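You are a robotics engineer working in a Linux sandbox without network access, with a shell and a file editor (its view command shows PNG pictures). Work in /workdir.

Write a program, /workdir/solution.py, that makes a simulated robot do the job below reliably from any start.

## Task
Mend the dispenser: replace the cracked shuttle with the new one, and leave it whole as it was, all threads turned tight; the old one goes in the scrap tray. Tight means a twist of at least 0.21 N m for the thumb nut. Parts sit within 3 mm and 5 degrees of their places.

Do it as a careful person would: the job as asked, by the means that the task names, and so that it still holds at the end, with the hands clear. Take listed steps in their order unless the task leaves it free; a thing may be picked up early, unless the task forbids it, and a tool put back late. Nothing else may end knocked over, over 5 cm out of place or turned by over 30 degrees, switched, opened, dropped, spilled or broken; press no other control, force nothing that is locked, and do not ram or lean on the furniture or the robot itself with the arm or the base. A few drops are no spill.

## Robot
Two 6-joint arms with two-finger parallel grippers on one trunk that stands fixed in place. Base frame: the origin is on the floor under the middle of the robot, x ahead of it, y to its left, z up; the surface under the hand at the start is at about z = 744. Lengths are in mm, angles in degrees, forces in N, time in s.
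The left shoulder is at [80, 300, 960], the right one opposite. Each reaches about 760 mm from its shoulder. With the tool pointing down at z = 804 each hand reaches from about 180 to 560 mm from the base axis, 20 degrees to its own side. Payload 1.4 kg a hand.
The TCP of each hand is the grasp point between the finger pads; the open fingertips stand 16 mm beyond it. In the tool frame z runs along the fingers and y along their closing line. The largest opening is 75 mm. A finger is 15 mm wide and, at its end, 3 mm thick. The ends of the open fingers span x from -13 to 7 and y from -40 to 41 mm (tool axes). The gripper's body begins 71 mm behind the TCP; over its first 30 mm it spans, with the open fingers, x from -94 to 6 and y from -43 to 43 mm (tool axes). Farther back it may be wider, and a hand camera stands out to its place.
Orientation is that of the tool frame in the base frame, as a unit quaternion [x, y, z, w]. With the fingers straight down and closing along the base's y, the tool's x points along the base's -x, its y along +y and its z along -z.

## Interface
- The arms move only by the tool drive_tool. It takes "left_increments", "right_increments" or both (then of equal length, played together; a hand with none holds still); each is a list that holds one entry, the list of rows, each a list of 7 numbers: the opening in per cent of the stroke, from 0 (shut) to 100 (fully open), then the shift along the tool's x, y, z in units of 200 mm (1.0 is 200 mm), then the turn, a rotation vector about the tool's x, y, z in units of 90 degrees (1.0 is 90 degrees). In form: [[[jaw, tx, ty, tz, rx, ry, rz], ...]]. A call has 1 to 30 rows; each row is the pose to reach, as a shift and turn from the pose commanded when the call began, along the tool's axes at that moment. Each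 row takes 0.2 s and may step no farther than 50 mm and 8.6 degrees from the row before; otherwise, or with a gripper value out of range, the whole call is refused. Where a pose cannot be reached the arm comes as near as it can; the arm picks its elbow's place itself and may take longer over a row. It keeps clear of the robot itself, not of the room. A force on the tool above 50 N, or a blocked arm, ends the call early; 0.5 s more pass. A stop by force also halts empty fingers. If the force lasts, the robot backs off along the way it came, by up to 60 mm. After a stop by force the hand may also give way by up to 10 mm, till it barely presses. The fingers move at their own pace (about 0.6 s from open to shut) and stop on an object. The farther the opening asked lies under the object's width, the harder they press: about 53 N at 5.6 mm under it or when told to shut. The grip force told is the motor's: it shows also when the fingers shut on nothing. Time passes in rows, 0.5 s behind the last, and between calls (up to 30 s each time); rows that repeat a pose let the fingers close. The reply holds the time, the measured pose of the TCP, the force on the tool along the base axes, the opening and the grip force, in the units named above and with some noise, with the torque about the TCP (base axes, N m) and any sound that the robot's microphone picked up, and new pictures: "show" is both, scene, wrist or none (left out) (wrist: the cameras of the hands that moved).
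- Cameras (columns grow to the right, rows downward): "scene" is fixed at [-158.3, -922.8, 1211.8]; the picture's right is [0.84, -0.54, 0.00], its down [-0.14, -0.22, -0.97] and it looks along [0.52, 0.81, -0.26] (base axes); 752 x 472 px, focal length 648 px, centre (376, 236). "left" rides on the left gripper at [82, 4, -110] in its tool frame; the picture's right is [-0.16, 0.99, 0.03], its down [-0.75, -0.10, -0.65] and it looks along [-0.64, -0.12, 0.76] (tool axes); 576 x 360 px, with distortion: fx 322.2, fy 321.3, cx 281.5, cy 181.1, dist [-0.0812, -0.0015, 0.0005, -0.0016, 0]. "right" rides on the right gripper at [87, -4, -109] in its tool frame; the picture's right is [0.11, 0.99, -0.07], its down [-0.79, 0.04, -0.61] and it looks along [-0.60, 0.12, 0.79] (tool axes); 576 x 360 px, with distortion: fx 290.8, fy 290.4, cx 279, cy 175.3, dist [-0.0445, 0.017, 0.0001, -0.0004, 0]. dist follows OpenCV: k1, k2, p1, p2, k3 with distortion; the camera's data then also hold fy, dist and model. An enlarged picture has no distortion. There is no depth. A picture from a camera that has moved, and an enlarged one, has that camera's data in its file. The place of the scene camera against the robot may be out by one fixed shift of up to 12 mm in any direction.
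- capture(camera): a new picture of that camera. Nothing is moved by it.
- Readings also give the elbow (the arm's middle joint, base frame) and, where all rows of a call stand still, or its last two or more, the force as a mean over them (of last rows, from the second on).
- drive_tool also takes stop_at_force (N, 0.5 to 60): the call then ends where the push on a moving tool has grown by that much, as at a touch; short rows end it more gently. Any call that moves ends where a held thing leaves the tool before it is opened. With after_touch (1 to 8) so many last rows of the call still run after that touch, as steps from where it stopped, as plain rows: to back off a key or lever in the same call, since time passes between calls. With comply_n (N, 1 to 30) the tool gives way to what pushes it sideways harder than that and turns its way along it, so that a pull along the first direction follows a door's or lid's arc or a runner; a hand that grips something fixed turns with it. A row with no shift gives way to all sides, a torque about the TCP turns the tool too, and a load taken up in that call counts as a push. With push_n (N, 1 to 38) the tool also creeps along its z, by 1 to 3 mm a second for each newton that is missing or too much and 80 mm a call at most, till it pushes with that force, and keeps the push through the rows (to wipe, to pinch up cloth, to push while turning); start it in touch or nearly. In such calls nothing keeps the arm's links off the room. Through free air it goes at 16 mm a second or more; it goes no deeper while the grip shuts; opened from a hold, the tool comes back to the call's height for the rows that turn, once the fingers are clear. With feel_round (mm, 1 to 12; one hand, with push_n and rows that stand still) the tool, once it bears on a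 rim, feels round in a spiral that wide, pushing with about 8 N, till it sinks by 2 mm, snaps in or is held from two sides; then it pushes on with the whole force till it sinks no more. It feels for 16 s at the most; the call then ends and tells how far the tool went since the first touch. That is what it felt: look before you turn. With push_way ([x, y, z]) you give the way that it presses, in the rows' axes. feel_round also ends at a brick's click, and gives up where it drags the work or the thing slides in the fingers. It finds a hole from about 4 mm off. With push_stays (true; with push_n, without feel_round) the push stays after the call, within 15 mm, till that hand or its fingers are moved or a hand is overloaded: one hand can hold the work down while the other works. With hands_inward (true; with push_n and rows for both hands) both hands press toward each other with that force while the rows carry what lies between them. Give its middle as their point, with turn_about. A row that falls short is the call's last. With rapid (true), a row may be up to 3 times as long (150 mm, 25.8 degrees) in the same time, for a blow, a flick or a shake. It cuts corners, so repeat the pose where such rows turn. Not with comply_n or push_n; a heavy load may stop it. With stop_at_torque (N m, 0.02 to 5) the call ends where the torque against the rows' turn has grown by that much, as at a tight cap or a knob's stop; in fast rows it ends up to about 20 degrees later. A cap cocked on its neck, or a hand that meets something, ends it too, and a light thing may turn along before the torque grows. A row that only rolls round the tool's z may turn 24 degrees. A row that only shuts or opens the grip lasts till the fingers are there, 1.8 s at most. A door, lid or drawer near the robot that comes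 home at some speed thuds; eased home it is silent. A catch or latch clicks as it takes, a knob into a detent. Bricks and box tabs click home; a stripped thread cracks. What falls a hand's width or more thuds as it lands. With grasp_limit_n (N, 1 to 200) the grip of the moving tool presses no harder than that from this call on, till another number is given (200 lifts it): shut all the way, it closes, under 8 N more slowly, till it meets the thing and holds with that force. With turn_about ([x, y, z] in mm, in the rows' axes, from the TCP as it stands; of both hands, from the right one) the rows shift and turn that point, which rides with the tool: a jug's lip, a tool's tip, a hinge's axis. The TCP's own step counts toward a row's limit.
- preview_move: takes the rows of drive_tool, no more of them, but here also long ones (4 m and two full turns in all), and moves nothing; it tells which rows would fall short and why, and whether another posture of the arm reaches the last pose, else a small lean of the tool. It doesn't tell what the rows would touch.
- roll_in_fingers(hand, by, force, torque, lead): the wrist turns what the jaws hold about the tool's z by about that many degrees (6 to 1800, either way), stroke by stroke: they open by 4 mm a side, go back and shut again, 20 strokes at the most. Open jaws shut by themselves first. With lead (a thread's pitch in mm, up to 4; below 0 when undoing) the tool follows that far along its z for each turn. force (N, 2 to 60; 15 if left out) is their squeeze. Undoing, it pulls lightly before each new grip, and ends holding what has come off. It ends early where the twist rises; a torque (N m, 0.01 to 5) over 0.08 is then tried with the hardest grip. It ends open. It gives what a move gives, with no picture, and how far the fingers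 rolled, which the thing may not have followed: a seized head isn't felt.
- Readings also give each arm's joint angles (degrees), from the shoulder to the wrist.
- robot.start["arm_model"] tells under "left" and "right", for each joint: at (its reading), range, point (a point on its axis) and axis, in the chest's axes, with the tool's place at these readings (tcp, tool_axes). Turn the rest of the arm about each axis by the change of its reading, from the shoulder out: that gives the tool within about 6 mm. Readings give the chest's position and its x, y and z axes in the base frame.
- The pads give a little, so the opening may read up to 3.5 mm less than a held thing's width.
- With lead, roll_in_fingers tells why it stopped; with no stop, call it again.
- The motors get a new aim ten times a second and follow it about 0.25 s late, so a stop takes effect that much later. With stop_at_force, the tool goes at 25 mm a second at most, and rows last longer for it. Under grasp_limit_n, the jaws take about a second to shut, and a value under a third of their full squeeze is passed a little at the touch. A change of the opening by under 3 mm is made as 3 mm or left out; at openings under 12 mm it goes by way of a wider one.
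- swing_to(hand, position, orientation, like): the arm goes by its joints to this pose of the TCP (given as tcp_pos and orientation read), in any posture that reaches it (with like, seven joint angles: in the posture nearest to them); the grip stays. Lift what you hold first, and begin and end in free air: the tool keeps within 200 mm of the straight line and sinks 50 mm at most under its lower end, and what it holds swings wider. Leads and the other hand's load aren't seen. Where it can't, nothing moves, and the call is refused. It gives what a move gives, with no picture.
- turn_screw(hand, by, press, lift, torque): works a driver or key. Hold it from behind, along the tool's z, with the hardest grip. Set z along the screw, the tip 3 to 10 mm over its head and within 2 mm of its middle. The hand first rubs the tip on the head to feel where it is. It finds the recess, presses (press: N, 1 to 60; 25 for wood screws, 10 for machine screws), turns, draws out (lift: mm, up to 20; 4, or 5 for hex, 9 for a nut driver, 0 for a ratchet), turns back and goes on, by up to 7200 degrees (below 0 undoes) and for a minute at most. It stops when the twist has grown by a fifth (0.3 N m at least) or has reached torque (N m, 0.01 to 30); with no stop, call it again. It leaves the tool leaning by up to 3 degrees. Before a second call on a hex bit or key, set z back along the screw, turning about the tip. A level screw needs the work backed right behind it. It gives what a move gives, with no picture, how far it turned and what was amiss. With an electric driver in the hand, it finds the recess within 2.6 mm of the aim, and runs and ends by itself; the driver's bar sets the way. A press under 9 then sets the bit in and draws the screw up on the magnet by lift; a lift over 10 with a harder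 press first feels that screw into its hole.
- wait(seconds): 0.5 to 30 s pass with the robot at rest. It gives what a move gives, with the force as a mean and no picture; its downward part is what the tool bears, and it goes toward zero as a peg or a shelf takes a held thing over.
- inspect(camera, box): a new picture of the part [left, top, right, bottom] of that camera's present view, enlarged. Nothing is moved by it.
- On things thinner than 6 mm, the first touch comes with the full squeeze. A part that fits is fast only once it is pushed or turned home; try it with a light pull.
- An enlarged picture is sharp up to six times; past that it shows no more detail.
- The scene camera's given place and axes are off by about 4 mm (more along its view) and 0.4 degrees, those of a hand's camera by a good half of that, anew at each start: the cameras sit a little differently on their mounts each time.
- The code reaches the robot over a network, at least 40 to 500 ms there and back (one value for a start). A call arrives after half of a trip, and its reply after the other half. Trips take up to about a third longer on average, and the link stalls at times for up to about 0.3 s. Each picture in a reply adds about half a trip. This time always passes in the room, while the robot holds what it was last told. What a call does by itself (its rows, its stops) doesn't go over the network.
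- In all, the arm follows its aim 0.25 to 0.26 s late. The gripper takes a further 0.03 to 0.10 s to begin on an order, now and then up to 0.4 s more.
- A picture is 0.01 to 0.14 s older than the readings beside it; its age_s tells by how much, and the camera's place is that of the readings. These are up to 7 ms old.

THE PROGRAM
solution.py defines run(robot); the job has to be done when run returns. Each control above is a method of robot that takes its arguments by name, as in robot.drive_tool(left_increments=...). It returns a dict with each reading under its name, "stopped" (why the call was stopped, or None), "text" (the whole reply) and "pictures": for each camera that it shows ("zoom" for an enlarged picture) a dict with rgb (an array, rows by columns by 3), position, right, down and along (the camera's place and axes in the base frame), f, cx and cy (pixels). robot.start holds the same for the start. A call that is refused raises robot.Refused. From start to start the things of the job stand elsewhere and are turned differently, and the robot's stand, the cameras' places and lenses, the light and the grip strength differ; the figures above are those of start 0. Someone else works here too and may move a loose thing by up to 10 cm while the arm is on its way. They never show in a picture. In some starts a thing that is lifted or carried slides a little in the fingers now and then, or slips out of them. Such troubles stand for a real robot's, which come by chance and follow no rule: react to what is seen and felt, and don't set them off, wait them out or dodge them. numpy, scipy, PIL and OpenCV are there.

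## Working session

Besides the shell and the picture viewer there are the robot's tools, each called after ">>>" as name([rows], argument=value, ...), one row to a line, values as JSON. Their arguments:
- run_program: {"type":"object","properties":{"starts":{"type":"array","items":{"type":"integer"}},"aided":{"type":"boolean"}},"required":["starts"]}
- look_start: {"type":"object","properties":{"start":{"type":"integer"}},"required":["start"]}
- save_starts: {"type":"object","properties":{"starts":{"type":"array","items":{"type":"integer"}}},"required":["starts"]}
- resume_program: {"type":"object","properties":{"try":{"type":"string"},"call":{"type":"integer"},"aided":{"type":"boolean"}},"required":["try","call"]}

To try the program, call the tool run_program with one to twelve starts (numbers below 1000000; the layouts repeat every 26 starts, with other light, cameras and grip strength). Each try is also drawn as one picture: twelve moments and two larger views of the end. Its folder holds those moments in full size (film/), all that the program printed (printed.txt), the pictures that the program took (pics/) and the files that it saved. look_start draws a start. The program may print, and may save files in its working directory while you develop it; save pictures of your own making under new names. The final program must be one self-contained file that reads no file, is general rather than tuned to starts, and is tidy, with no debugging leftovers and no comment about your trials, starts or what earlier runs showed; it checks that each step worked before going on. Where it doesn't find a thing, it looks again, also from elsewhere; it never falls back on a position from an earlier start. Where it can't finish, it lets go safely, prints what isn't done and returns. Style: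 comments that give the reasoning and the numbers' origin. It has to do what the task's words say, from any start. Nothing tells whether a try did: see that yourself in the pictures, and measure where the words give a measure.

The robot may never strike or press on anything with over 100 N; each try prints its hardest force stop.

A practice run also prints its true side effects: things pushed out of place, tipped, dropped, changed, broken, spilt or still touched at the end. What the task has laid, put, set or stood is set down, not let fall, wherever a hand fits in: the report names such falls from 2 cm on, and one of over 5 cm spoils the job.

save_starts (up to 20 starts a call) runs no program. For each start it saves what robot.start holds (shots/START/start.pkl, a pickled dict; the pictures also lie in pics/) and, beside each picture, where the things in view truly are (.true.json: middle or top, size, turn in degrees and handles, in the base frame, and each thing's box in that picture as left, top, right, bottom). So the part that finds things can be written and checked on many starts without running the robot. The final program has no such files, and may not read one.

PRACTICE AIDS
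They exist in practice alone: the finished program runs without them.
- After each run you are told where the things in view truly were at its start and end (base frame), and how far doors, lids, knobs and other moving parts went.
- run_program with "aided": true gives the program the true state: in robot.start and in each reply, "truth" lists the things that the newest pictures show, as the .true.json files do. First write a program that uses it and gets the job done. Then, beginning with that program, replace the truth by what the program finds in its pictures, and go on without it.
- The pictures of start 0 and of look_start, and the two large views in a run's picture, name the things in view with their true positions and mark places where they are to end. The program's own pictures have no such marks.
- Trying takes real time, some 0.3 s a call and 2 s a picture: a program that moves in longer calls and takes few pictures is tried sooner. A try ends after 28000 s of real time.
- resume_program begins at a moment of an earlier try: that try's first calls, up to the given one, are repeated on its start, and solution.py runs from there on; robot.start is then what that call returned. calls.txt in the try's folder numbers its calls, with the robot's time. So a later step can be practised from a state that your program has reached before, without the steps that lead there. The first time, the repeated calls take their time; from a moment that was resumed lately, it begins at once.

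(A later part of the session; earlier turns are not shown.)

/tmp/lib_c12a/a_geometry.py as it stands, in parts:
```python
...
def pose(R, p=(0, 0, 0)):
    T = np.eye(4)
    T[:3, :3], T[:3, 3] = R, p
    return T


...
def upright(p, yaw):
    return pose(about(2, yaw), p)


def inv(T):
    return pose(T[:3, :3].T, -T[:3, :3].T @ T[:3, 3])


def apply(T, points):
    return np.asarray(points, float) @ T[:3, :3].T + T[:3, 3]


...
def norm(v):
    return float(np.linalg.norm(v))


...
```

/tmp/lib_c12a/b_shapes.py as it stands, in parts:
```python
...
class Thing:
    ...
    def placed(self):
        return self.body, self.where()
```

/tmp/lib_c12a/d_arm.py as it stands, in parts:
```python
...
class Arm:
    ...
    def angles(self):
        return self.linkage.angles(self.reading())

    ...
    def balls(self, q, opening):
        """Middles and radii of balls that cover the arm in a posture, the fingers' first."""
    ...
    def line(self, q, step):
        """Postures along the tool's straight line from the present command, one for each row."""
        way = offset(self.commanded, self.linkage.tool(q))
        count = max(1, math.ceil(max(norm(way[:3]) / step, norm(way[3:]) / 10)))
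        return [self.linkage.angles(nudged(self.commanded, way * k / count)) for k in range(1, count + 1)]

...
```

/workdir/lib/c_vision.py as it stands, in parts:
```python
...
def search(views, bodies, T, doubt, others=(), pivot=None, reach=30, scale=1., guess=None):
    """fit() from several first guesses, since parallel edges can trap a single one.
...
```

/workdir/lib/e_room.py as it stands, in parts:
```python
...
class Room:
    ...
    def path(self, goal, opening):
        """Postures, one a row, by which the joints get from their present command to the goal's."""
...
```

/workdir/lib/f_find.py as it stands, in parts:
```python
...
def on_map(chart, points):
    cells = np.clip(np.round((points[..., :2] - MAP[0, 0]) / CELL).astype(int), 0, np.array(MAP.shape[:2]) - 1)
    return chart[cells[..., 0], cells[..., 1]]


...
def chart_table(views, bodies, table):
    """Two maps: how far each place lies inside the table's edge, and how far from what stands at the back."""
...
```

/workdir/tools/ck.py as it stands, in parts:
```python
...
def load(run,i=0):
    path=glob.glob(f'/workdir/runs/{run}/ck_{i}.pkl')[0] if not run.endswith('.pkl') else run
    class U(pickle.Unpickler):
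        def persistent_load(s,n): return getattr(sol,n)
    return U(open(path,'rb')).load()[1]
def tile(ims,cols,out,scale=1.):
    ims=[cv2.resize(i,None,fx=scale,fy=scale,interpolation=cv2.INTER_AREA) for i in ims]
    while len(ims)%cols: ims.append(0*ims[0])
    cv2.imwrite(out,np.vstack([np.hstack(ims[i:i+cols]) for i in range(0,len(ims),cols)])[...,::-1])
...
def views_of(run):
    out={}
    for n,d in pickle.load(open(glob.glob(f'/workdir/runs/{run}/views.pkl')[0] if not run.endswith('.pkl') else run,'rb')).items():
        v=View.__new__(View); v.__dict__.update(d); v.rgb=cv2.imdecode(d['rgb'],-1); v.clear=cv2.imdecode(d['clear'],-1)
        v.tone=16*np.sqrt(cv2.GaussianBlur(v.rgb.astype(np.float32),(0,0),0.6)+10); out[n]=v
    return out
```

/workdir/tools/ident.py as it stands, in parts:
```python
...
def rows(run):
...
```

```bash
cd /workdir && for r in 038_start222 038_start225; do grep -n "^    #\(3[0-9]\|4[0-9]\) \|STEP [012]" runs/$r/log.txt | cut -c1-130; done; python3 - <<'EOF'
import pickle
for run,name in(('038_start222','kit leaflet'),('038_start225','spinner leaflet')):
    rec=pickle.load(open(f'/workdir/runs/{run}/rec.pkl','rb'))
    print(run,[(i+1,*map(int,t['centre'][:2])) for i,(c,a,r) in enumerate(rec) for t in r.get('truth',[]) if t['name']==name and 'centre' in t and c=='capture'][:14])
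EOF
```

```text
1:    STEP 0 finding the things
67:    #30 cap left
71:    #31 drive L 5r rapid=True t59.4 p[363.4,256.9,923.5] F[5.3,-1.8,1.0] M[0.03,0.13,0.06] w74.9 g0.0 
72:    #32 cap left
80:    #33 drive L 7r rapid=True t74.2 p[264.8,389.8,1028.4] F[0.2,-0.8,-2.9] M[0.03,-0.09,-0.04] w74.9 g0.0 
82:    #34 drive R 16r rapid=True t78.2 p[343.4,-42.7,916.8] F[-1.9,-2.2,-0.4] M[-0.02,0.03,0.09] w74.9 g0.1 
83:    #35 cap right
85:    #36 drive R 5r rapid=True t80.3 p[380.9,-140.2,930.6] F[-5.8,-2.7,-2.5] M[-0.04,-0.1,-0.04] w74.9 g0.0 
86:    #37 cap right
88:    #38 drive R 5r rapid=True t82.4 p[448.8,-216.6,912.6] F[-2.3,0.0,-0.6] M[-0.03,-0.01,-0.09] w74.9 g0.0 
89:    #39 cap right
93:    STEP 1 making room for the hands
96:    STEP 2 taking off the first nut
99:    #40 drive R 12r rapid=True t92.1 p[262.1,-392.0,1028.2] F[1.6,-1.0,1.5] M[-0.03,-0.02,0.08] w74.9 g0.0 
101:    #41 drive L 12r rapid=True t95.3 p[502.5,242.9,950.9] F[-7.6,1.1,-2.5] M[0.03,0.01,0.03] w42.1 g0.1 
102:    #42 cap left
106:    #43 drive L 1r rapid=True t96.9 p[505.4,240.1,947.3] F[2.1,0.5,2.2] M[0.07,0.08,0.03] w42.1 g0.0 
107:    #44 drive L 8r rapid=True t99.2 p[505.5,237.4,924.0] F[-4.0,0.6,-0.2] M[-0.05,-0.01,-0.05] w42.1 g0.0 
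109:    #45 drive L 7r rapid=True t101.7 p[506.0,238.1,922.5] F[-7.4,1.8,1.8] M[0.17,-0.13,-0.12] w24.2 g52.2 
111:    #46 drive L 1r rapid=True t102.6 p[506.6,239.5,923.9] F[2.9,-0.6,1.0] M[0.12,-0.02,0.09] w24.2 g51.9 
112:    #47 cap left
116:    #48 drive L 16r rapid=True t107.5 p[510.8,236.1,921.5] F[-7.9,2.9,-0.3] M[0.15,0.17,-0.11] w23.9 g51.5 
118:    #49 drive L 20r rapid=True t112.7 p[510.5,236.4,921.6] F[-6.0,1.9,0.7] M[0.1,0.42,-0.09] w24.2 g51.9 
1:    STEP 0 finding the things
69:    #30 cap left
73:    #31 drive L 5r rapid=True t57.3 p[328.2,51.8,959.4] F[-5.0,4.7,-2.6] M[-0.14,0.02,-0.05] w74.8 g0.1 
74:    #32 cap left
78:    #33 drive L 5r rapid=True t61.4 p[384.1,120.5,951.3] F[-6.3,2.8,-3.7] M[-0.01,-0.06,0.03] w74.8 g0.0 
79:    #34 cap left
87:    #35 drive L 13r rapid=True t80.6 p[259.2,391.2,1023.8] F[3.5,1.2,3.4] M[0.07,-0.02,-0.01] w74.8 g0.0 
89:    #36 drive R 20r rapid=True t85.3 p[470.9,-11.5,888.9] F[-9.5,-9.3,-2.1] M[0.11,0.06,0.03] w74.5 g0.1 
90:    #37 cap right
92:    #38 drive R 7r rapid=True t87.8 p[484.8,-193.0,861.7] F[6.3,2.7,-1.0] M[-0.02,0.09,-0.07] w74.5 g0.0 
93:    #39 cap right
95:    #40 drive R 6r rapid=True t90.0 p[594.8,-304.4,857.5] F[-11.6,1.5,-2.2] M[-0.08,-0.07,-0.07] w74.5 g0.0 
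96:    #41 cap right
100:    #42 drive R 15r rapid=True t99.0 p[262.6,-389.5,1026.3] F[3.5,-0.4,3.0] M[0.07,-0.02,0.06] w74.5 g0.1 
102:    #43 drive L 21r rapid=True t103.9 p[572.2,54.2,868.3] F[4.2,-0.6,0.2] M[0.06,0.07,0.02] w74.8 g0.1 
103:    #44 cap left
105:    #45 drive L 17r rapid=True t108.6 p[354.3,-137.7,897.0] F[-0.6,1.4,0.3] M[0.08,0.06,-0.05] w74.8 g0.0 
106:    #46 cap left
110:    STEP 1 making room for the hands
113:    STEP 2 taking off the first nut
116:    #47 drive L 16r rapid=True t119.8 p[449.7,126.8,949.7] F[-6.7,2.7,-2.7] M[-0.02,0.0,-0.06] w43.7 g0.1 
117:    #48 cap left
121:    #49 drive L 1r rapid=True t121.4 p[450.8,126.7,946.6] F[1.3,-0.6,2.0] M[0.01,0.09,-0.04] w43.7 g0.1 
038_start222 [(6, 648, -426), (26, 648, -426), (28, 648, -426), (32, 648, -426), (37, 648, -426), (39, 648, -426), (42, 626, -451), (47, 626, -451), (52, 626, -451), (57, 626, -451), (64, 626, -451), (71, 626, -451), (78, 626, -451), (80, 626, -451)]
038_start225 [(6, 402, 483), (8, 402, 483), (10, 402, 483), (12, 402, 483), (15, 402, 483), (17, 402, 483), (19, 402, 483), (21, 402, 483), (23, 402, 483), (26, 402, 483), (28, 402, 483), (30, 402, 483), (34, 402, 483), (37, 402, 483)]
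```

```bash
cd /workdir && grep "^    #\(19[3-9]\|20[0-9]\) \|^    #22[12]" runs/038_start227/log.txt | cut -c1-130; echo; for f in runs/03[4-8]*/log.txt; do grep -B1 LOWERED $f | grep -v "^--" | paste - - | sed 's/.*F\[/F[/; s/w[0-9.]* g[0-9.]*//' ; done | awk '{print $NF, $0}' | sort -n | tail -14; python3 - <<'EOF'
import pickle,glob,re,numpy as np
for run in sorted(glob.glob('/workdir/runs/03[3-8]*')):
    try: rec=pickle.load(open(run+'/rec.pkl','rb'))
    except Exception: continue
    log=open(run+'/log.txt').read()
    m=re.search(r'STEP 1.*?#(\d+) drive',log,re.S); s1=int(m.group(1)) if m else None
    last={}
    for i,(c,a,r) in enumerate(rec):
        if c!='capture': continue
        names=[t['name'] for t in r.get('truth',[]) if 'centre' in t]
        for t in r.get('truth',[]):
            if 'centre' not in t or names.count(t['name'])>1 or not('leaflet' in t['name'] or 'sign' in t['name'] or 'tray' in t['name']): continue
            p=np.array(t['centre'][:2])
            if t['name'] in last and np.linalg.norm(p-last[t['name']][1])>4: print(run[-12:],t['name'],'calls',last[t['name']][0],i+1,'by',p-last[t['name']][1],'survey ends',s1)
            last[t['name']]=(i+1,p)
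EOF
```

```text
    #193 drive L 9r rapid=True t458.4 p[526.8,181.0,828.1] F[4.2,1.9,-0.7] M[0.0,0.01,-0.01] w63.5 g0.0 
    #194 cap left
    #195 drive L 6r rapid=True t460.8 p[529.6,182.5,827.3] F[-0.2,-0.3,0.3] M[-0.03,0.02,0.02] w63.5 g0.1 
    #196 drive L 1r rapid=True t462.4 p[529.5,182.3,827.2] F[-2.91,-1.1,0.1] M[-0.11,-0.01,0.06] w49.0 g53.1 
    #197 cap left
    #198 drive L 30r rapid=True t469.5 p[529.3,183.3,830.4] F[1.5,-0.6,-4.7] M[0.05,0.01,0.0] w49.0 g53.2 
    #199 drive L 6r rapid=True t471.4 p[529.6,182.7,836.7] F[3.6,1.3,-3.5] M[0.06,-0.04,-0.01] w49.0 g53.1 
    #200 drive L 6r rapid=True t473.3 p[529.8,182.8,842.9] F[4.3,0.9,-3.2] M[0.1,0.07,0.0] w49.0 g53.4 
    #201 cap left
    #202 drive L 6r rapid=True t475.7 p[528.8,180.6,841.2] F[-3.3,0.0,-3.3] M[0.01,0.16,-0.75] w49.0 g53.4 
    #203 drive L 6r rapid=True t477.6 p[528.8,181.3,843.4] F[2.1,1.8,-2.7] M[0.07,0.05,-0.65] w49.0 g53.2 
    #204 cap left
    #205 drive R 9r rapid=True t480.7 p[376.1,124.0,823.2] F[-0.9,-2.0,-0.7] M[-0.01,0.04,-0.05] w30.2 g52.4 
    #206 drive R 6r rapid=True t482.6 p[379.8,125.7,826.8] F[0.9,1.4,-0.7] M[-0.04,0.09,-0.01] w30.2 g52.9 
    #207 drive R 7r rapid=True t484.7 p[379.3,127.2,830.1] F[1.9,0.6,-1.0] M[0.01,0.02,-0.03] w30.2 g52.9 
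    #208 cap right
    #209 ins right
    #221 drive L 30r rapid=True t512.8 p[528.4,180.8,841.2] F[-2.6,2.0,0.6] M[-0.11,-0.08,-0.87] w49.0 g53.2 
    #222 drive L 11r rapid=True t515.7 p[528.2,180.4,840.1] F[-1.1,2.8,2.6] M[-0.17,-0.01,-0.92] w49.0 g52.6 

0.65 F[-0.3,0.2,0.4] M[0.06,-0.09,-0.16]  	    LOWERED 0.65
0.68 F[-1.4,0.0,0.3] M[-0.15,-0.08,0.02]  	    LOWERED 0.68
0.75 F[-1.1,0.4,0.9] M[-0.03,0.03,0.0]  	    LOWERED 0.75
1.12 F[-2.4,-4.5,1.9] M[-0.06,-0.09,0.03]  	    LOWERED 1.12
1.42 F[-0.6,0.1,1.3] M[0.0,-0.12,0.01]  	    LOWERED 1.42
1.46 F[-3.3,-1.6,4.8] M[0.07,-0.18,0.45]  	    LOWERED 1.46
1.49 F[-1.0,2.2,1.3] M[-0.01,0.01,-0.21]  	    LOWERED 1.49
2.1 F[-0.2,0.3,1.3] M[-0.09,-0.14,0.05]  	    LOWERED 2.1
2.12 F[-2.1,-4.4,1.1] M[0.22,-0.16,0.48]  	    LOWERED 2.12
2.27 F[-1.0,-0.6,0.1] M[-0.02,-0.22,0.01]  	    LOWERED 2.27
2.35 F[-1.3,0.3,0.7] M[-0.05,-0.05,-0.04]  	    LOWERED 2.35
3.88 F[0.6,2.1,-1.3] M[0.04,-0.05,-0.3]  	    LOWERED 3.88
4.86 F[-0.4,0.7,0.7] M[-0.22,-0.05,0.01]  	    LOWERED 4.86
12.48 F[-1.1,2.8,2.6] M[-0.17,-0.01,-0.92]  	    LOWERED 12.48
038_start222 kit leaflet calls 39 42 by [-22. -25.] survey ends 40
038_start225 spinner leaflet calls 41 48 by [18.  9.] survey ends 47
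```

```bash
cd /workdir && python3 tools/build.py mod && cat tools/ck.py tools/joints.py lib/debug.py; python3 - <<'EOF'
import pickle
for run,name in(('038_start222','kit leaflet'),('038_start225','spinner leaflet')):
    rec=pickle.load(open(f'/workdir/runs/{run}/rec.pkl','rb'))
    print([t for t in rec[5][2]['truth'] if t['name']==name])
print(rec[3][0],rec[3][2].keys())
EOF
```

```text
import sys,pickle,glob; sys.path.insert(0,'/workdir/tools')
import sol
from sol import *
sol.log=lambda *a: print('   ', *[round(float(x), 2) if isinstance(x, (float, np.floating)) else x for x in a]) if VERB[0] else None
VERB=[True]
def load(run,i=0):
    path=glob.glob(f'/workdir/runs/{run}/ck_{i}.pkl')[0] if not run.endswith('.pkl') else run
    class U(pickle.Unpickler):
        def persistent_load(s,n): return getattr(sol,n)
    return U(open(path,'rb')).load()[1]
def tile(ims,cols,out,scale=1.):
    ims=[cv2.resize(i,None,fx=scale,fy=scale,interpolation=cv2.INTER_AREA) for i in ims]
    while len(ims)%cols: ims.append(0*ims[0])
    cv2.imwrite(out,np.vstack([np.hstack(ims[i:i+cols]) for i in range(0,len(ims),cols)])[...,::-1])
def drawn(view,bodies,others=(),zoom=1):
    im=cv2.resize(view.rgb,None,fx=zoom,fy=zoom,interpolation=cv2.INTER_CUBIC)
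    for u,v in outline(view,bodies,others,3.)[1]:
        x,y=int((u+.5)*zoom),int((v+.5)*zoom); im[y,x]=(0,255,0)
    return im[::-1,::-1].copy()

def views_of(run):
    out={}
    for n,d in pickle.load(open(glob.glob(f'/workdir/runs/{run}/views.pkl')[0] if not run.endswith('.pkl') else run,'rb')).items():
        v=View.__new__(View); v.__dict__.update(d); v.rgb=cv2.imdecode(d['rgb'],-1); v.clear=cv2.imdecode(d['clear'],-1)
        v.tone=16*np.sqrt(cv2.GaussianBlur(v.rgb.astype(np.float32),(0,0),0.6)+10); out[n]=v
    return out
import sys,re; sys.path.insert(0,'/workdir/tools')
from ck import *
def series(run,side):
    """yield (call no, commanded q, read q, joint torques, rows)"""
    d=glob.glob(f'/workdir/runs/{run}')[0]; rec=pickle.load(open(d+'/rec.pkl','rb')); j=load(d+'/ck_0.pkl'); L=j.arms[side=='right'].linkage
    C=None
    for n,(c,a,r) in enumerate((x[:3] for x in rec),1):
        if c=='swing_to' and a['hand']==side: C=pose(Rotation.from_quat(a['orientation']).as_matrix(),a['position']); rows=[]
        elif c=='drive_tool' and side+'_increments' in a:
            rows=a[side+'_increments'][0]; row=np.array(rows[-1]); C=C@pose(Rotation.from_rotvec(row[4:]*90,degrees=True).as_matrix(),row[1:4]*200)
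        else: continue
        T=pose(Rotation.from_quat(r[side+'_orientation']).as_matrix(),r[side+'_tcp_pos']); q=L.angles(T)
        J=np.array([offset(L.tool(q),L.tool(q+.01*e))/.01*np.r_[[57.3e-3]*3,1,1,1] for e in np.eye(6)])
        yield n,L.angles(C),q,-J@np.r_[r[side+'_ft_force'],r[side+'_ft_torque']],rows,r
if __name__=='__main__':
    np.set_printoptions(precision=2,suppress=True,linewidth=200)
    for n,qc,q,tau,rows,r in series(sys.argv[1],sys.argv[2]):
        if int(sys.argv[3])<=n<=int(sys.argv[4]): print(n,len(rows),'q',q[1:4],'cmd-q',(qc-q)[:4],'tau',tau[:4],'as deg',(tau*1000*SOFTNESS)[:4])
import pickle, time, io, traceback
np.set_printoptions(precision=2, suppress=True, linewidth=220)
_F = [None]; _N = [0]; _T0 = time.time()
def log(*a):
    if _F[0] is None: _F[0] = open('log.txt', 'w')
    print('   ', *[round(float(x), 2) if isinstance(x, (float, np.floating)) else x for x in a], file=_F[0]); _F[0].flush()
_REC = []
def record(control, arguments, reply):
    _N[0] += 1
    _REC.append((control, arguments, {k: v for k, v in reply.items() if k != 'pictures'}))
    if control in ('capture', 'inspect'):
        log(f"\b\b\b\b#{_N[0]} {control[:3]} {arguments['camera']}".replace('\b', '')); return
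    side = 'right' if 'right_increments' in arguments or arguments.get('hand') == 'right' else 'left'
    a = ' '.join(f"{k}={v}" if 'incr' not in k else f"{len(v[0])}r" for k, v in arguments.items() if k not in ('position', 'orientation', 'hand'))
    extra = ' | '.join(l for l in reply['text'].split('\n') if not l.startswith(('left_', 'right_', 'chest', 'head', 'time')) and 'joints allow' not in l)
    g = lambda k: str(reply.get(side + '_' + k, '')).replace(' ', '')
    log(f"#{_N[0]} {control[:5]} {side[0].upper()} {a} t{reply['time_s']} p{g('tcp_pos')} F{g('mean force') or g('ft_force')} M{g('ft_torque')} w{g('gripper_width')} g{g('grip_force')} {extra}")
_VIEWS = {}
import sys as _sys
def _packed(v): return v if isinstance(v, dict) else {a: (cv2.imencode('.png', b)[1] if a in ('rgb', 'clear') else b) for a, b in v.__dict__.items() if a not in ('tone', 'edges')}
def keep_view(view):
    for n in _VIEWS:
        if _sys.getrefcount(_VIEWS[n]) <= 2: _VIEWS[n] = _packed(_VIEWS[n])
    _VIEWS[_N[0]] = view
def dump():
    import resource; log('RSS', resource.getrusage(resource.RUSAGE_SELF).ru_maxrss // 1024, 'cpu', time.process_time())
    pickle.dump(_REC, open('rec.pkl', 'wb'))
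    pickle.dump({n: _packed(v) for n, v in _VIEWS.items()}, open('views.pkl', 'wb'))
def overlay(name, view, bodies, others=(), zoom=2):
    im = cv2.resize(view.rgb, None, fx=zoom, fy=zoom, interpolation=cv2.INTER_CUBIC)
    if bodies:
        for u, v in outline(view, bodies, others, 2.)[1]:
            x, y = int((u + .5) * zoom), int((v + .5) * zoom); im[y, x - 1:x + 1] = (0, 255, 0)
    cv2.imwrite(f'o{_N[0]:04d}_{name}.jpg', im[::-1, ::-1, ::-1], [cv2.IMWRITE_JPEG_QUALITY, 88])
def truth_pose(th):
    d = {t['name']: t for t in th if 'centre' in t}; b = d['dispenser base']
    k = (sum(b['size']) + d['top plate']['size'][0]) / (134 + 163 + 164 + 126)
    c = d['top plate']['centre']
    return upright([c[0], c[1], b['foot_top_z'][0]], b['yaw']), k
def truly(link, *names):
    if 'truth' in link.start:
        r = link.call('capture', camera='scene')
        log('TRUTH', [(t['name'], t['centre'], t['yaw'], t['tilt']) for t in r['truth'] if t['name'] in names and 'centre' in t])

def checkpoint(job, name):
    link = job.link; robot, start, state = link.robot, link.start, link.state
    link.robot = None; link.state = {k: v for k, v in state.items() if k != 'pictures'}
    class P(pickle.Pickler):
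        def persistent_id(s, o): return o.__name__ if isinstance(o, type) and globals().get(o.__name__) is o and o.__module__ == Link.__module__ else None
    with open(f'ck_{name}.pkl', 'wb') as f: P(f).dump((_N[0], job))
    link.robot, link.state = robot, state; log('CHECKPOINT', name, 'call', _N[0], 'real', time.time() - _T0)
def restore(robot, path):
    class U(pickle.Unpickler):
        def persistent_load(s, n): return globals()[n]
    _N[0], job = U(open(path, 'rb')).load(); job.link.robot = robot
    if 'left_tcp_pos' in robot.start: job.link.state = robot.start
    return job
[{'name': 'kit leaflet', 'centre': [648.0, -426.0, 875.0], 'size': [422.0, 194.0, 267.0], 'yaw': 130.0, 'tilt': 0, 'foot_top_z': [741.0, 1008.0]}]
[{'name': 'spinner leaflet', 'centre': [402.0, 483.0, 872.0], 'size': [432.0, 198.0, 273.0], 'yaw': 135.0, 'tilt': 0, 'foot_top_z': [736.0, 1009.0]}]
drive_tool dict_keys(['stopped', 'text', 'time_s', 'left_tcp_pos', 'left_orientation', 'left_ft_force', 'left_ft_torque', 'left_gripper_width', 'left_grip_force', 'left_joint angles', 'left_elbow', 'right_tcp_pos', 'right_orientation', 'right_ft_force', 'right_ft_torque', 'right_gripper_width', 'right_grip_force', 'right_joint angles', 'right_elbow', "right joints allow a turn about the tool's z of", 'chest position', 'chest axes', 'truth'])
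```

```bash
cd /workdir && ls runs/038_start225/film | head -20; cat tools/show.py; sed -n 1,58p lib/f_find.py; sed -n 120,146p lib/f_find.py
```

```text
00_0s.png
01_25s.png
02_88s.png
03_126s.png
04_191s.png
05_239s.png
06_336s.png
07_418s.png
08_580s.png
09_720s.png
10_949s.png
11_1038s.png
import sys; sys.path.insert(0,'/workdir/tools')
import pickle,cv2,numpy as np
run=sys.argv[1]; V=pickle.load(open(f'/workdir/runs/{run}/views.pkl','rb')); ims=[]
for n in map(int,sys.argv[4:]):
    im=cv2.resize(cv2.imdecode(V[n]['rgb'],-1),(576,360))[::-1,::-1,::-1].copy(); cv2.putText(im,str(n),(5,20),0,.7,(0,255,0),2); ims.append(im)
cols,scale=int(sys.argv[2]),float(sys.argv[3])
while len(ims)%cols: ims.append(0*ims[0])
cv2.imwrite('/tmp/v.png',cv2.resize(np.vstack([np.hstack(ims[i:i+cols]) for i in range(0,len(ims),cols)]),None,fx=scale,fy=scale,interpolation=cv2.INTER_AREA))
# ---------------------------------------------------------------------------
# Finding things anywhere in a picture
# ---------------------------------------------------------------------------

# Hue, how far the cameras' colour casts may shift it, and least saturation.
RED, TEAL, STRAW, BRASS = (346, 28, 0.33), (175, 35, 0.5), (50, 18, 0.25), (42, 20, 0.45)
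# A map of the table within the arms' reach: rows go along x, columns along y.
CELL = 2.
MAP = np.dstack(np.mgrid[200:900:CELL, -560:560:CELL])


def patches(view, mask, level):
    """The larger patches of a mask, as rectangles on a level within reach: (middle, direction, length, width)."""
    count, labels, stats, _ = cv2.connectedComponentsWithStats(cv2.dilate(mask.astype(np.uint8), np.ones((5, 5))))
    for label in sorted(range(1, count), key=lambda n: -stats[n, cv2.CC_STAT_AREA])[:12]:
        pixels = np.argwhere((labels == label) & mask)[:, ::-1]
        if len(pixels) > 30:
            points = view.on_level(pixels[::len(pixels) // 2000 + 1], level)
            middle, sides, angle = cv2.minAreaRect(points[:, :2].astype(np.float32))
            if (MAP[0, 0] < middle).all() and (middle < MAP[-1, -1]).all():
                yield np.array(middle), angle + 90 * (sides[0] < sides[1]), max(sides), min(sides)


def find(view, bodies, guesses, doubt, others, colour=None, reach=24):
    """The best fit from several rough guesses: its evidence, its pose, and its share of matching edges.

    It has to keep about the guess's height. The first of the bodies has to be well in view, and to show
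    the colour if one is given, be it at half its strength: a face looks pale from a low angle.
    """
    tinged = view.coloured((*colour[:2], colour[2] / 2)) if colour else view.clear
    ranked = []
    for T in guesses:
        step, match = slide(view, [(b, T @ P) for b, P in bodies], others, reach)
        ranked.append((match, T, step @ T))
    best = 0., None, 0.
    for _, guess, moved in sorted(ranked, key=lambda entry: -entry[0])[:8]:
        T, share = search([view], bodies, guess, doubt, others, reach=8, guess=moved)
        dots = apply(T @ bodies[0][1], bodies[0][0].dots)
        dots += 0.2 * (dots.mean(0) - dots)
        shown = view.sees(view.project(dots))
        for body, P in others:
            shown &= ~body.hides(apply(inv(P), view.camera[:3, 3]), apply(inv(P), dots), 0.)
        columns, rows = np.round(view.project(dots[shown])).astype(int).T
        weight = evidence([view], [(b, T @ P) for b, P in bodies], others)
        if (weight > best[0] and abs(T[2, 3] - guess[2, 3]) < 10 + 2 * doubt[2] and shown.mean() > 0.4
                and tinged[rows, columns].mean() > 0.3):
            best = weight, T, share
    return best


def from_above(view, image, level):
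    """An image of a view, laid out on the map as if all it shows were on one level."""
    pixels = view.project(np.dstack([MAP, np.full(MAP.shape[:2], level)]))
    return cv2.remap(image.astype(np.float32), pixels.astype(np.float32), None, cv2.INTER_LINEAR)


def on_map(chart, points):
    cells = np.clip(np.round((points[..., :2] - MAP[0, 0]) / CELL).astype(int), 0, np.array(MAP.shape[:2]) - 1)
    for body, T in bodies:
        corners = (apply(T, body.starts)[:, 1::-1] - MAP[0, 0, ::-1]) / CELL
        cv2.fillConvexPoly(things, cv2.convexHull(corners.astype(np.int32)), 0)
    apart = CELL * cv2.distanceTransform(things, cv2.DIST_L2, 3)
    votes = np.zeros(MAP.shape[:2])
    for view in views:
        shown = (view.clear > 0) & ~view.cover(bodies, 6) & (view.rgb.min(2) < 235)
        seen = (from_above(view, shown, table) > 0.99) & (apart > 12)
        near = seen & (apart < 40)
        if near.sum() > 1000:
            # Bare table has the tint of what lies around the things, and no edge parts it from there.
            tone = from_above(view, cv2.GaussianBlur(view.tone, (0, 0), 1.5), table) + 1
            tint = tone / tone.sum(2, keepdims=True)
            alike = np.linalg.norm(tint - np.median(tint[near], 0), axis=2) < 0.015
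            plain = from_above(view, np.linalg.norm(view.edges, axis=2), table) < 0.17
            count, labels = cv2.connectedComponents((seen & alike & plain).astype(np.uint8), connectivity=4)
            joined = np.bincount(labels[near], minlength=count) > 150
            votes += seen * np.where(joined[labels] & (labels > 0), 1, -1)
    bare = (votes > 0) | (apart <= 12)
    behind = (votes < 0) & (apart > 55) & (np.cumsum(bare, 0) * CELL > 50)
    standing = cv2.morphologyEx(behind.astype(np.uint8), cv2.MORPH_OPEN, np.ones((15, 15)))
    bare = cv2.morphologyEx(bare.astype(np.uint8), cv2.MORPH_CLOSE, np.ones((11, 11)))
    bare |= binary_fill_holes(bare) & (apart < 55)  # the things' shadows
    inside, outside, back = (CELL * cv2.distanceTransform(area, cv2.DIST_L2, 3)
                             for area in (np.pad(bare[1:-1, 1:-1], 1), 1 - bare, 1 - standing))
    return inside - outside, back
```

View /workdir/runs/038_start225/film.png

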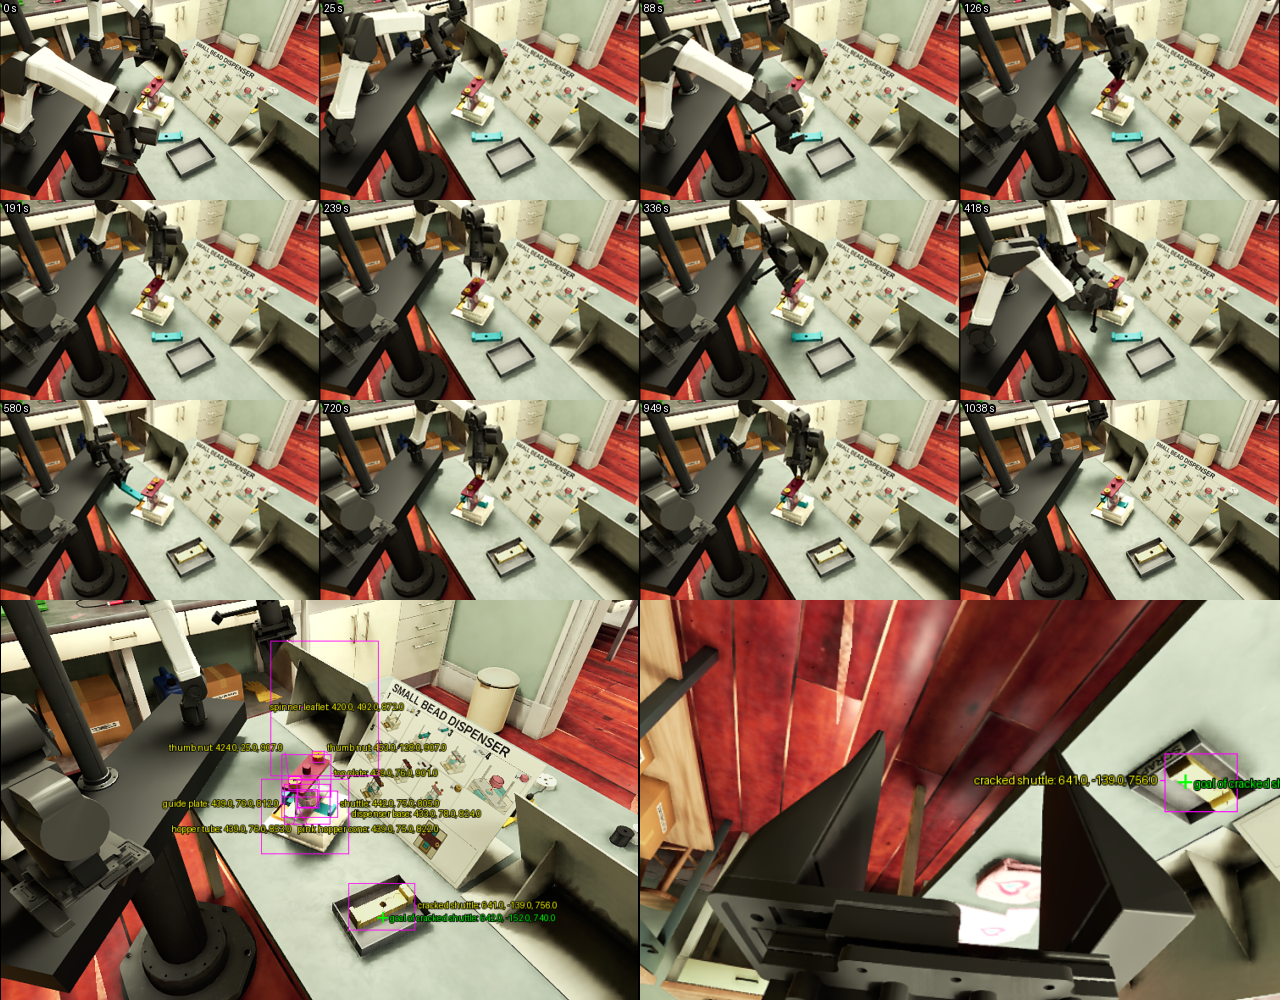

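```bash
cd /workdir && cat > tools/near.py <<'EOF'
import sys; sys.path.insert(0,'/workdir/tools')
from ck import *
def commanded(run):
    d=glob.glob(f'/workdir/runs/{run}')[0]; rec=pickle.load(open(d+'/rec.pkl','rb')); C={}
    for n,(c,a,r) in enumerate(rec,1):
        if c=='swing_to': C[a['hand']]=pose(Rotation.from_quat(a['orientation']).as_matrix(),a['position'])
        elif c=='drive_tool':
            side='left' if 'left_increments' in a else 'right'
            P=[C[side]@pose(Rotation.from_rotvec(np.array(w[4:])*90,degrees=True).as_matrix(),np.array(w[1:4])*200) for w in a[side+'_increments'][0]]
            C[side]=P[-1]; yield n,side,P,r
def boxes(run):
    d=glob.glob(f'/workdir/runs/{run}')[0]; rec=pickle.load(open(d+'/rec.pkl','rb')); out={}
    for c,a,r in rec:
        for t in r.get('truth',[]):
            if 'centre' in t and ('leaflet' in t['name'] or 'sign' in t['name']): out.setdefault(t['name'],t)
    return out
if __name__=='__main__':
    np.set_printoptions(precision=0,suppress=True)
    for d in sorted(glob.glob('/workdir/runs/'+sys.argv[1])):
        run=d.split('/')[-1]
        try: j=load(run,0)
        except Exception: continue
        B=boxes(run); lim=float(sys.argv[2]); rows=[]
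        for n,side,P,r in commanded(run):
            arm=j.arms[side=='right']; arm.residue=np.zeros(6); best=(1e9,)
            for k,T in enumerate(P):
                p,rad=arm.balls(arm.linkage.angles(T),r[side+'_gripper_width'])
                for name,t in B.items():
                    l=apply(inv(upright(t['centre'],t['yaw'])),p); o=np.abs(l)-np.array(t['size'])/2
                    g=np.linalg.norm(np.maximum(o,0),axis=1)+np.minimum(o.max(1),0)-rad; i=g.argmin()
                    if g[i]<best[0]: best=(round(g[i]),name,f'row {k+1}/{len(P)}',l[i],T[:3,3])
            if best[0]<lim: rows.append((best[0],n,side,*best[1:]))
        for w in sorted(rows,key=lambda w:w[0])[:int(sys.argv[3])]: print(run,*w)
EOF
python3 tools/near.py '038_start22[25]' 25 8
```

```text
038_start222 -8 40 right kit leaflet row 4/12 [213.  97. 129.] [ 400. -306.  964.]
038_start222 -5 38 right kit leaflet row 5/5 [223. 101. 134.] [ 450. -215.  913.]
038_start222 12 213 right kit leaflet row 10/16 [218. 105. 149.] [ 348. -303.  957.]
038_start222 19 24 right kit leaflet row 16/26 [230.  86. 145.] [ 417. -267. 1008.]
038_start225 -50 43 left dispenser leaflet row 14/21 [-166.  -51.   80.] [525. 225. 955.]
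038_start225 -23 75 left dispenser leaflet row 3/13 [-211.  -88.  118.] [456. 130. 926.]
038_start225 -23 78 left dispenser leaflet row 3/13 [-211.  -88.  118.] [456. 130. 927.]
038_start225 -23 81 left dispenser leaflet row 3/13 [-211.  -88.  119.] [456. 130. 927.]
038_start225 -21 54 left dispenser leaflet row 6/16 [-213.  -88.  112.] [456. 131. 920.]
038_start225 -21 55 left dispenser leaflet row 10/20 [-213.  -88.  112.] [456. 131. 921.]
038_start225 -21 56 left dispenser leaflet row 10/20 [-213.  -88.  113.] [456. 131. 921.]
038_start225 -21 57 left dispenser leaflet row 10/20 [-213.  -88.  113.] [456. 131. 922.]
```

```bash
cd /workdir && sed -i "s/B=boxes(run); lim/B={k:v for k,v in boxes(run).items() if len(sys.argv)<5 or sys.argv[4] in k}; lim/" tools/near.py && python3 tools/near.py '038_start225' 25 8 spinner; sed -n 86,116p runs/038_start225/log.txt | cut -c1-150; python3 tools/near.py '03[478]*' 10 2
```

```text
038_start225 -41 43 left spinner leaflet row 11/21 [-177.   51.   95.] [481. 285. 984.]
038_start225 -18 365 left spinner leaflet row 30/30 [-212.   99.  103.] [451. 135. 909.]
038_start225 -18 382 left spinner leaflet row 30/30 [-212.   99.  103.] [451. 135. 908.]
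038_start225 -17 366 left spinner leaflet row 2/2 [-215.  100.  112.] [455. 131. 920.]
038_start225 -17 367 left spinner leaflet row 2/3 [-214.  100.  133.] [455. 131. 941.]
038_start225 -15 295 left spinner leaflet row 19/19 [-209.  102.  114.] [454. 131. 923.]
038_start225 -15 296 left spinner leaflet row 20/20 [-209.  102.  114.] [454. 131. 923.]
038_start225 -15 297 left spinner leaflet row 20/20 [-209.  102.  114.] [454. 131. 922.]
    path 2 1.0 [ 28.01 440.56  38.55 469.39] 0.67 0
    #35 drive L 13r rapid=True t80.6 p[259.2,391.2,1023.8] F[3.5,1.2,3.4] M[0.07,-0.02,-0.01] w74.8 g0.0 
    path 2 1.0 [ 38.49 471.86  27.9  386.93] 1.0 0
    #36 drive R 20r rapid=True t85.3 p[470.9,-11.5,888.9] F[-9.5,-9.3,-2.1] M[0.11,0.06,0.03] w74.5 g0.1 
    #37 cap right
    path 2 1.0 [ 27.9  386.93  30.44 354.03] 0.41 0
    #38 drive R 7r rapid=True t87.8 p[484.8,-193.0,861.7] F[6.3,2.7,-1.0] M[-0.02,0.09,-0.07] w74.5 g0.0 
    #39 cap right
    path 2 0.95 [ 30.44 354.03  31.09 746.97] 0.36 0
    #40 drive R 6r rapid=True t90.0 p[594.8,-304.4,857.5] F[-11.6,1.5,-2.2] M[-0.08,-0.07,-0.07] w74.5 g0.0 
    #41 cap right
    tray 0.39 [56.2  75.17] 0.38 [56.2  68.17 32.48] [ 428.28 -354.33  732.12] -45.53
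    note scrap tray 0.38 (array([ 428.28, -354.33,  732.12]), -45.5292730032579)
    path 2 0.96 [ 31.09 746.97  38.53 472.78] 0.85 0
    #42 drive R 15r rapid=True t99.0 p[262.6,-389.5,1026.3] F[3.5,-0.4,3.0] M[0.07,-0.02,0.06] w74.5 g0.1 
    path 2 0.96 [ 38.55 469.39  33.66 694.01] 1.11 0
    #43 drive L 21r rapid=True t103.9 p[572.2,54.2,868.3] F[4.2,-0.6,0.2] M[0.06,0.07,0.02] w74.8 g0.1 
    #44 cap left
    path 4 1.0 [ 33.66 694.01  38.4  166.68] 0.99 0
    #45 drive L 17r rapid=True t108.6 p[354.3,-137.7,897.0] F[-0.6,1.4,0.3] M[0.08,0.06,-0.05] w74.8 g0.0 
    #46 cap left
    tray 0.38 [55.08 87.11] 0.89 [55.08 80.11 28.35] [ 637.44 -153.63  732.12] -51.65
    note scrap tray 0.89 (array([ 637.44, -153.63,  732.12]), -51.652725353200914)
    CHECKPOINT 0 call 46 real 249.79
    STEP 1 making room for the hands
    EXCHANGE 0.71 right 1 66 0
    CHECKPOINT 1 call 46 real 250.65
    STEP 2 taking off the first nut
    NUTHAND left 25 -103.83 56.17
    path 4 1.0 [ 38.4  166.68  16.79 434.27] 0.8 0
    #47 drive L 16r rapid=True t119.8 p[449.7,126.8,949.7] F[-6.7,2.7,-2.7] M[-0.02,0.0,-0.06] w43.7 g0.1 
034_start154 -47 3 right dispenser leaflet row 1/4 [180.  -4.  95.] [ 397. -301.  912.]
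034_start154 -34 19 right dispenser leaflet row 5/5 [ 12. -84.  20.] [540. -31. 883.]
034_start197 -14 2 left spinner leaflet row 1/4 [-191.   93.   93.] [393. 299. 917.]
034_start197 -2 215 left spinner leaflet row 6/16 [-77. 105. 127.] [345. 353. 923.]
037_start169 9 43 left dispenser leaflet row 14/18 [-209. -121.  143.] [541. 216. 968.]
037_start180 -49 3 right dispenser leaflet row 1/4 [177.  -5.  95.] [ 397. -299.  911.]
037_start180 -35 19 right dispenser leaflet row 5/5 [ 10. -83.  30.] [542. -39. 889.]
037_start223 -14 2 left spinner leaflet row 1/4 [-192.   93.   94.] [392. 299. 916.]
037_start223 -2 247 left spinner leaflet row 12/21 [-10. 108. 131.] [325. 427. 946.]
038_start222 -8 40 right kit leaflet row 4/12 [213.  97. 129.] [ 400. -306.  964.]
038_start222 -5 38 right kit leaflet row 5/5 [223. 101. 134.] [ 450. -215.  913.]
038_start225 -50 43 left dispenser leaflet row 14/21 [-166.  -51.   80.] [525. 225. 955.]
038_start225 -23 75 left dispenser leaflet row 3/13 [-211.  -88.  118.] [456. 130. 926.]
```

```bash
cd /workdir && sed -n 112,121p lib/f_find.py && cat > /tmp/t1.py <<'EOF'
import sys,time; sys.path.insert(0,'/workdir/tools')
from near import *
ims=[]
for run,calls,last in(('038_start222',(34,36,38,40),32),('038_start225',(36,38,40,42,43,45),34)):
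    j=load(run,0); V=views_of(run); views=[v for n,v in V.items() if n<=last]
    t=time.time(); early=chart_table(views,j.placed(j.tray),j.table)[1]; print(time.time()-t)
    for back in (j.back_room,early):
        im=np.zeros((*back.shape,3),np.uint8); im[...,1]=(j.table_room>0)*120; im[back<50]+=np.uint8([60,0,0]); im[back<=0]=(200,0,0)
        px=lambda p:(int((p[1]+560)/2),int((p[0]-200)/2))
        for t in boxes(run).values():
            c=apply(upright(t['centre'],t['yaw']),np.array([[1,1,0],[1,-1,0],[-1,-1,0],[-1,1,0]])*t['size']/2); cv2.polylines(im,[np.array([px(p) for p in c])],True,(255,255,255))
        for n,side,P,r in commanded(run):
            if n in calls:
                arm=j.arms[side=='right']; g=[]
                for T in P:
                    cv2.line(im,px(T[:3,3]),px(apply(T,[-90,0,-80])),(255,255,0)); p,rad=arm.balls(arm.linkage.angles(T),75); g.append((on_map(back,p)-rad).min())
                print(run,n,round(min(g)),round(g[-1]))
        ims.append(im[::-1,::-1].copy())
tile(ims,2,'/tmp/v.png')
EOF
python3 /tmp/t1.py
```

```text
        step, share = toward_edges(terms, reach, np.diag(doubt ** -2.), x - usual)
        x += step
    return upright(np.r_[x[:2], T[2, 3]], x[2]), share, x[3:6]


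def chart_table(views, bodies, table):
    """Two maps: how far each place lies inside the table's edge, and how far from what stands at the back."""
    things = np.ones(MAP.shape[:2], np.uint8)
    for body, T in bodies:
        corners = (apply(T, body.starts)[:, 1::-1] - MAP[0, 0, ::-1]) / CELL
0.799095869064331
038_start222 34 2 140
038_start222 36 80 80
038_start222 38 1 1
038_start222 40 -34 101
038_start222 34 -34 -28
038_start222 36 -34 -34
038_start222 38 -34 -34
038_start222 40 -34 101
0.7217481136322021
038_start225 36 100 100
038_start225 38 114 231
038_start225 40 122 122
038_start225 42 130 396
038_start225 43 -34 -4
038_start225 45 0 214
038_start225 36 -7 83
038_start225 38 6 29
038_start225 40 -13 3
038_start225 42 22 259
038_start225 43 -34 -4
038_start225 45 0 125
```

View /tmp/v.png

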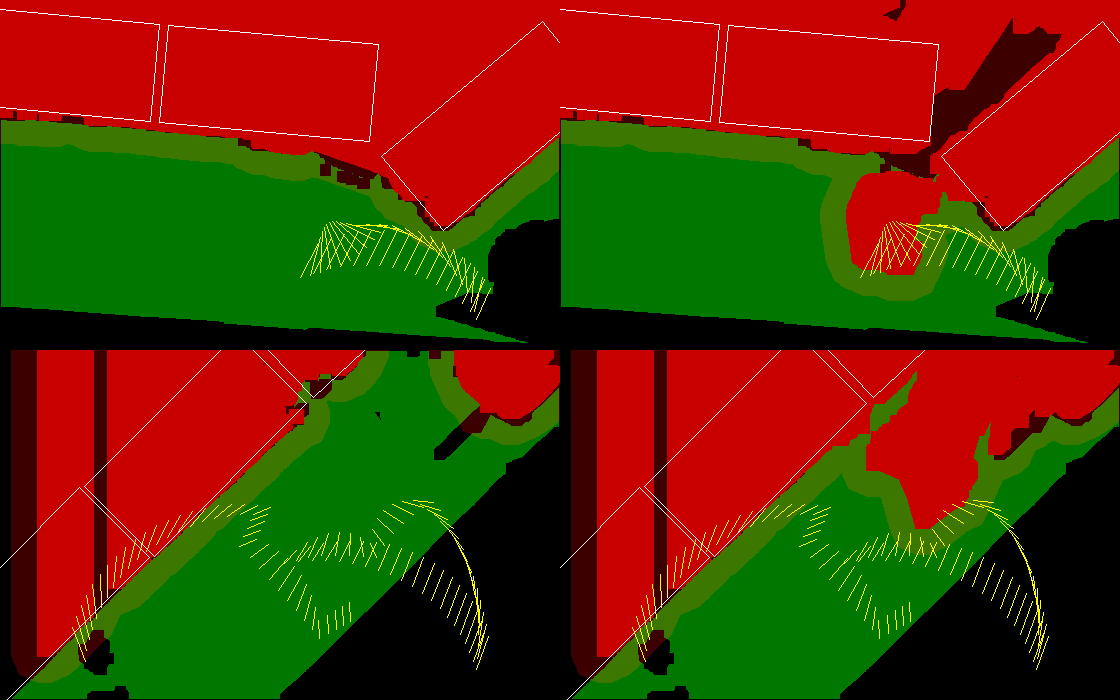

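```bash
cd /workdir && for f in runs/0{2[5-9],3[0-8]}*/log.txt; do awk '/STEP 1/{exit} /note new/{printf "N%s ", $4} /note scrap/{printf "T%s ", $4} END{print ""}' $f; done | awk 'NF>0' | awk '{n=substr($1,2); t=substr($2,2); if (NF!=3 || n<0.7 || t<0.6) print; else c++} END{print c" plain"}'
```

```text
N0.96 T0.9 T0.39 T0.9 
N0.95 T0.88 T0.48 T0.87 
N0.94 T0.86 T0.48 T0.83 
N0.97 T0.91 T0.38 T0.89 
55 plainawk: fatal: cannot open file `runs/02[5-9]*/log.txt' for reading: No such file or directory
```

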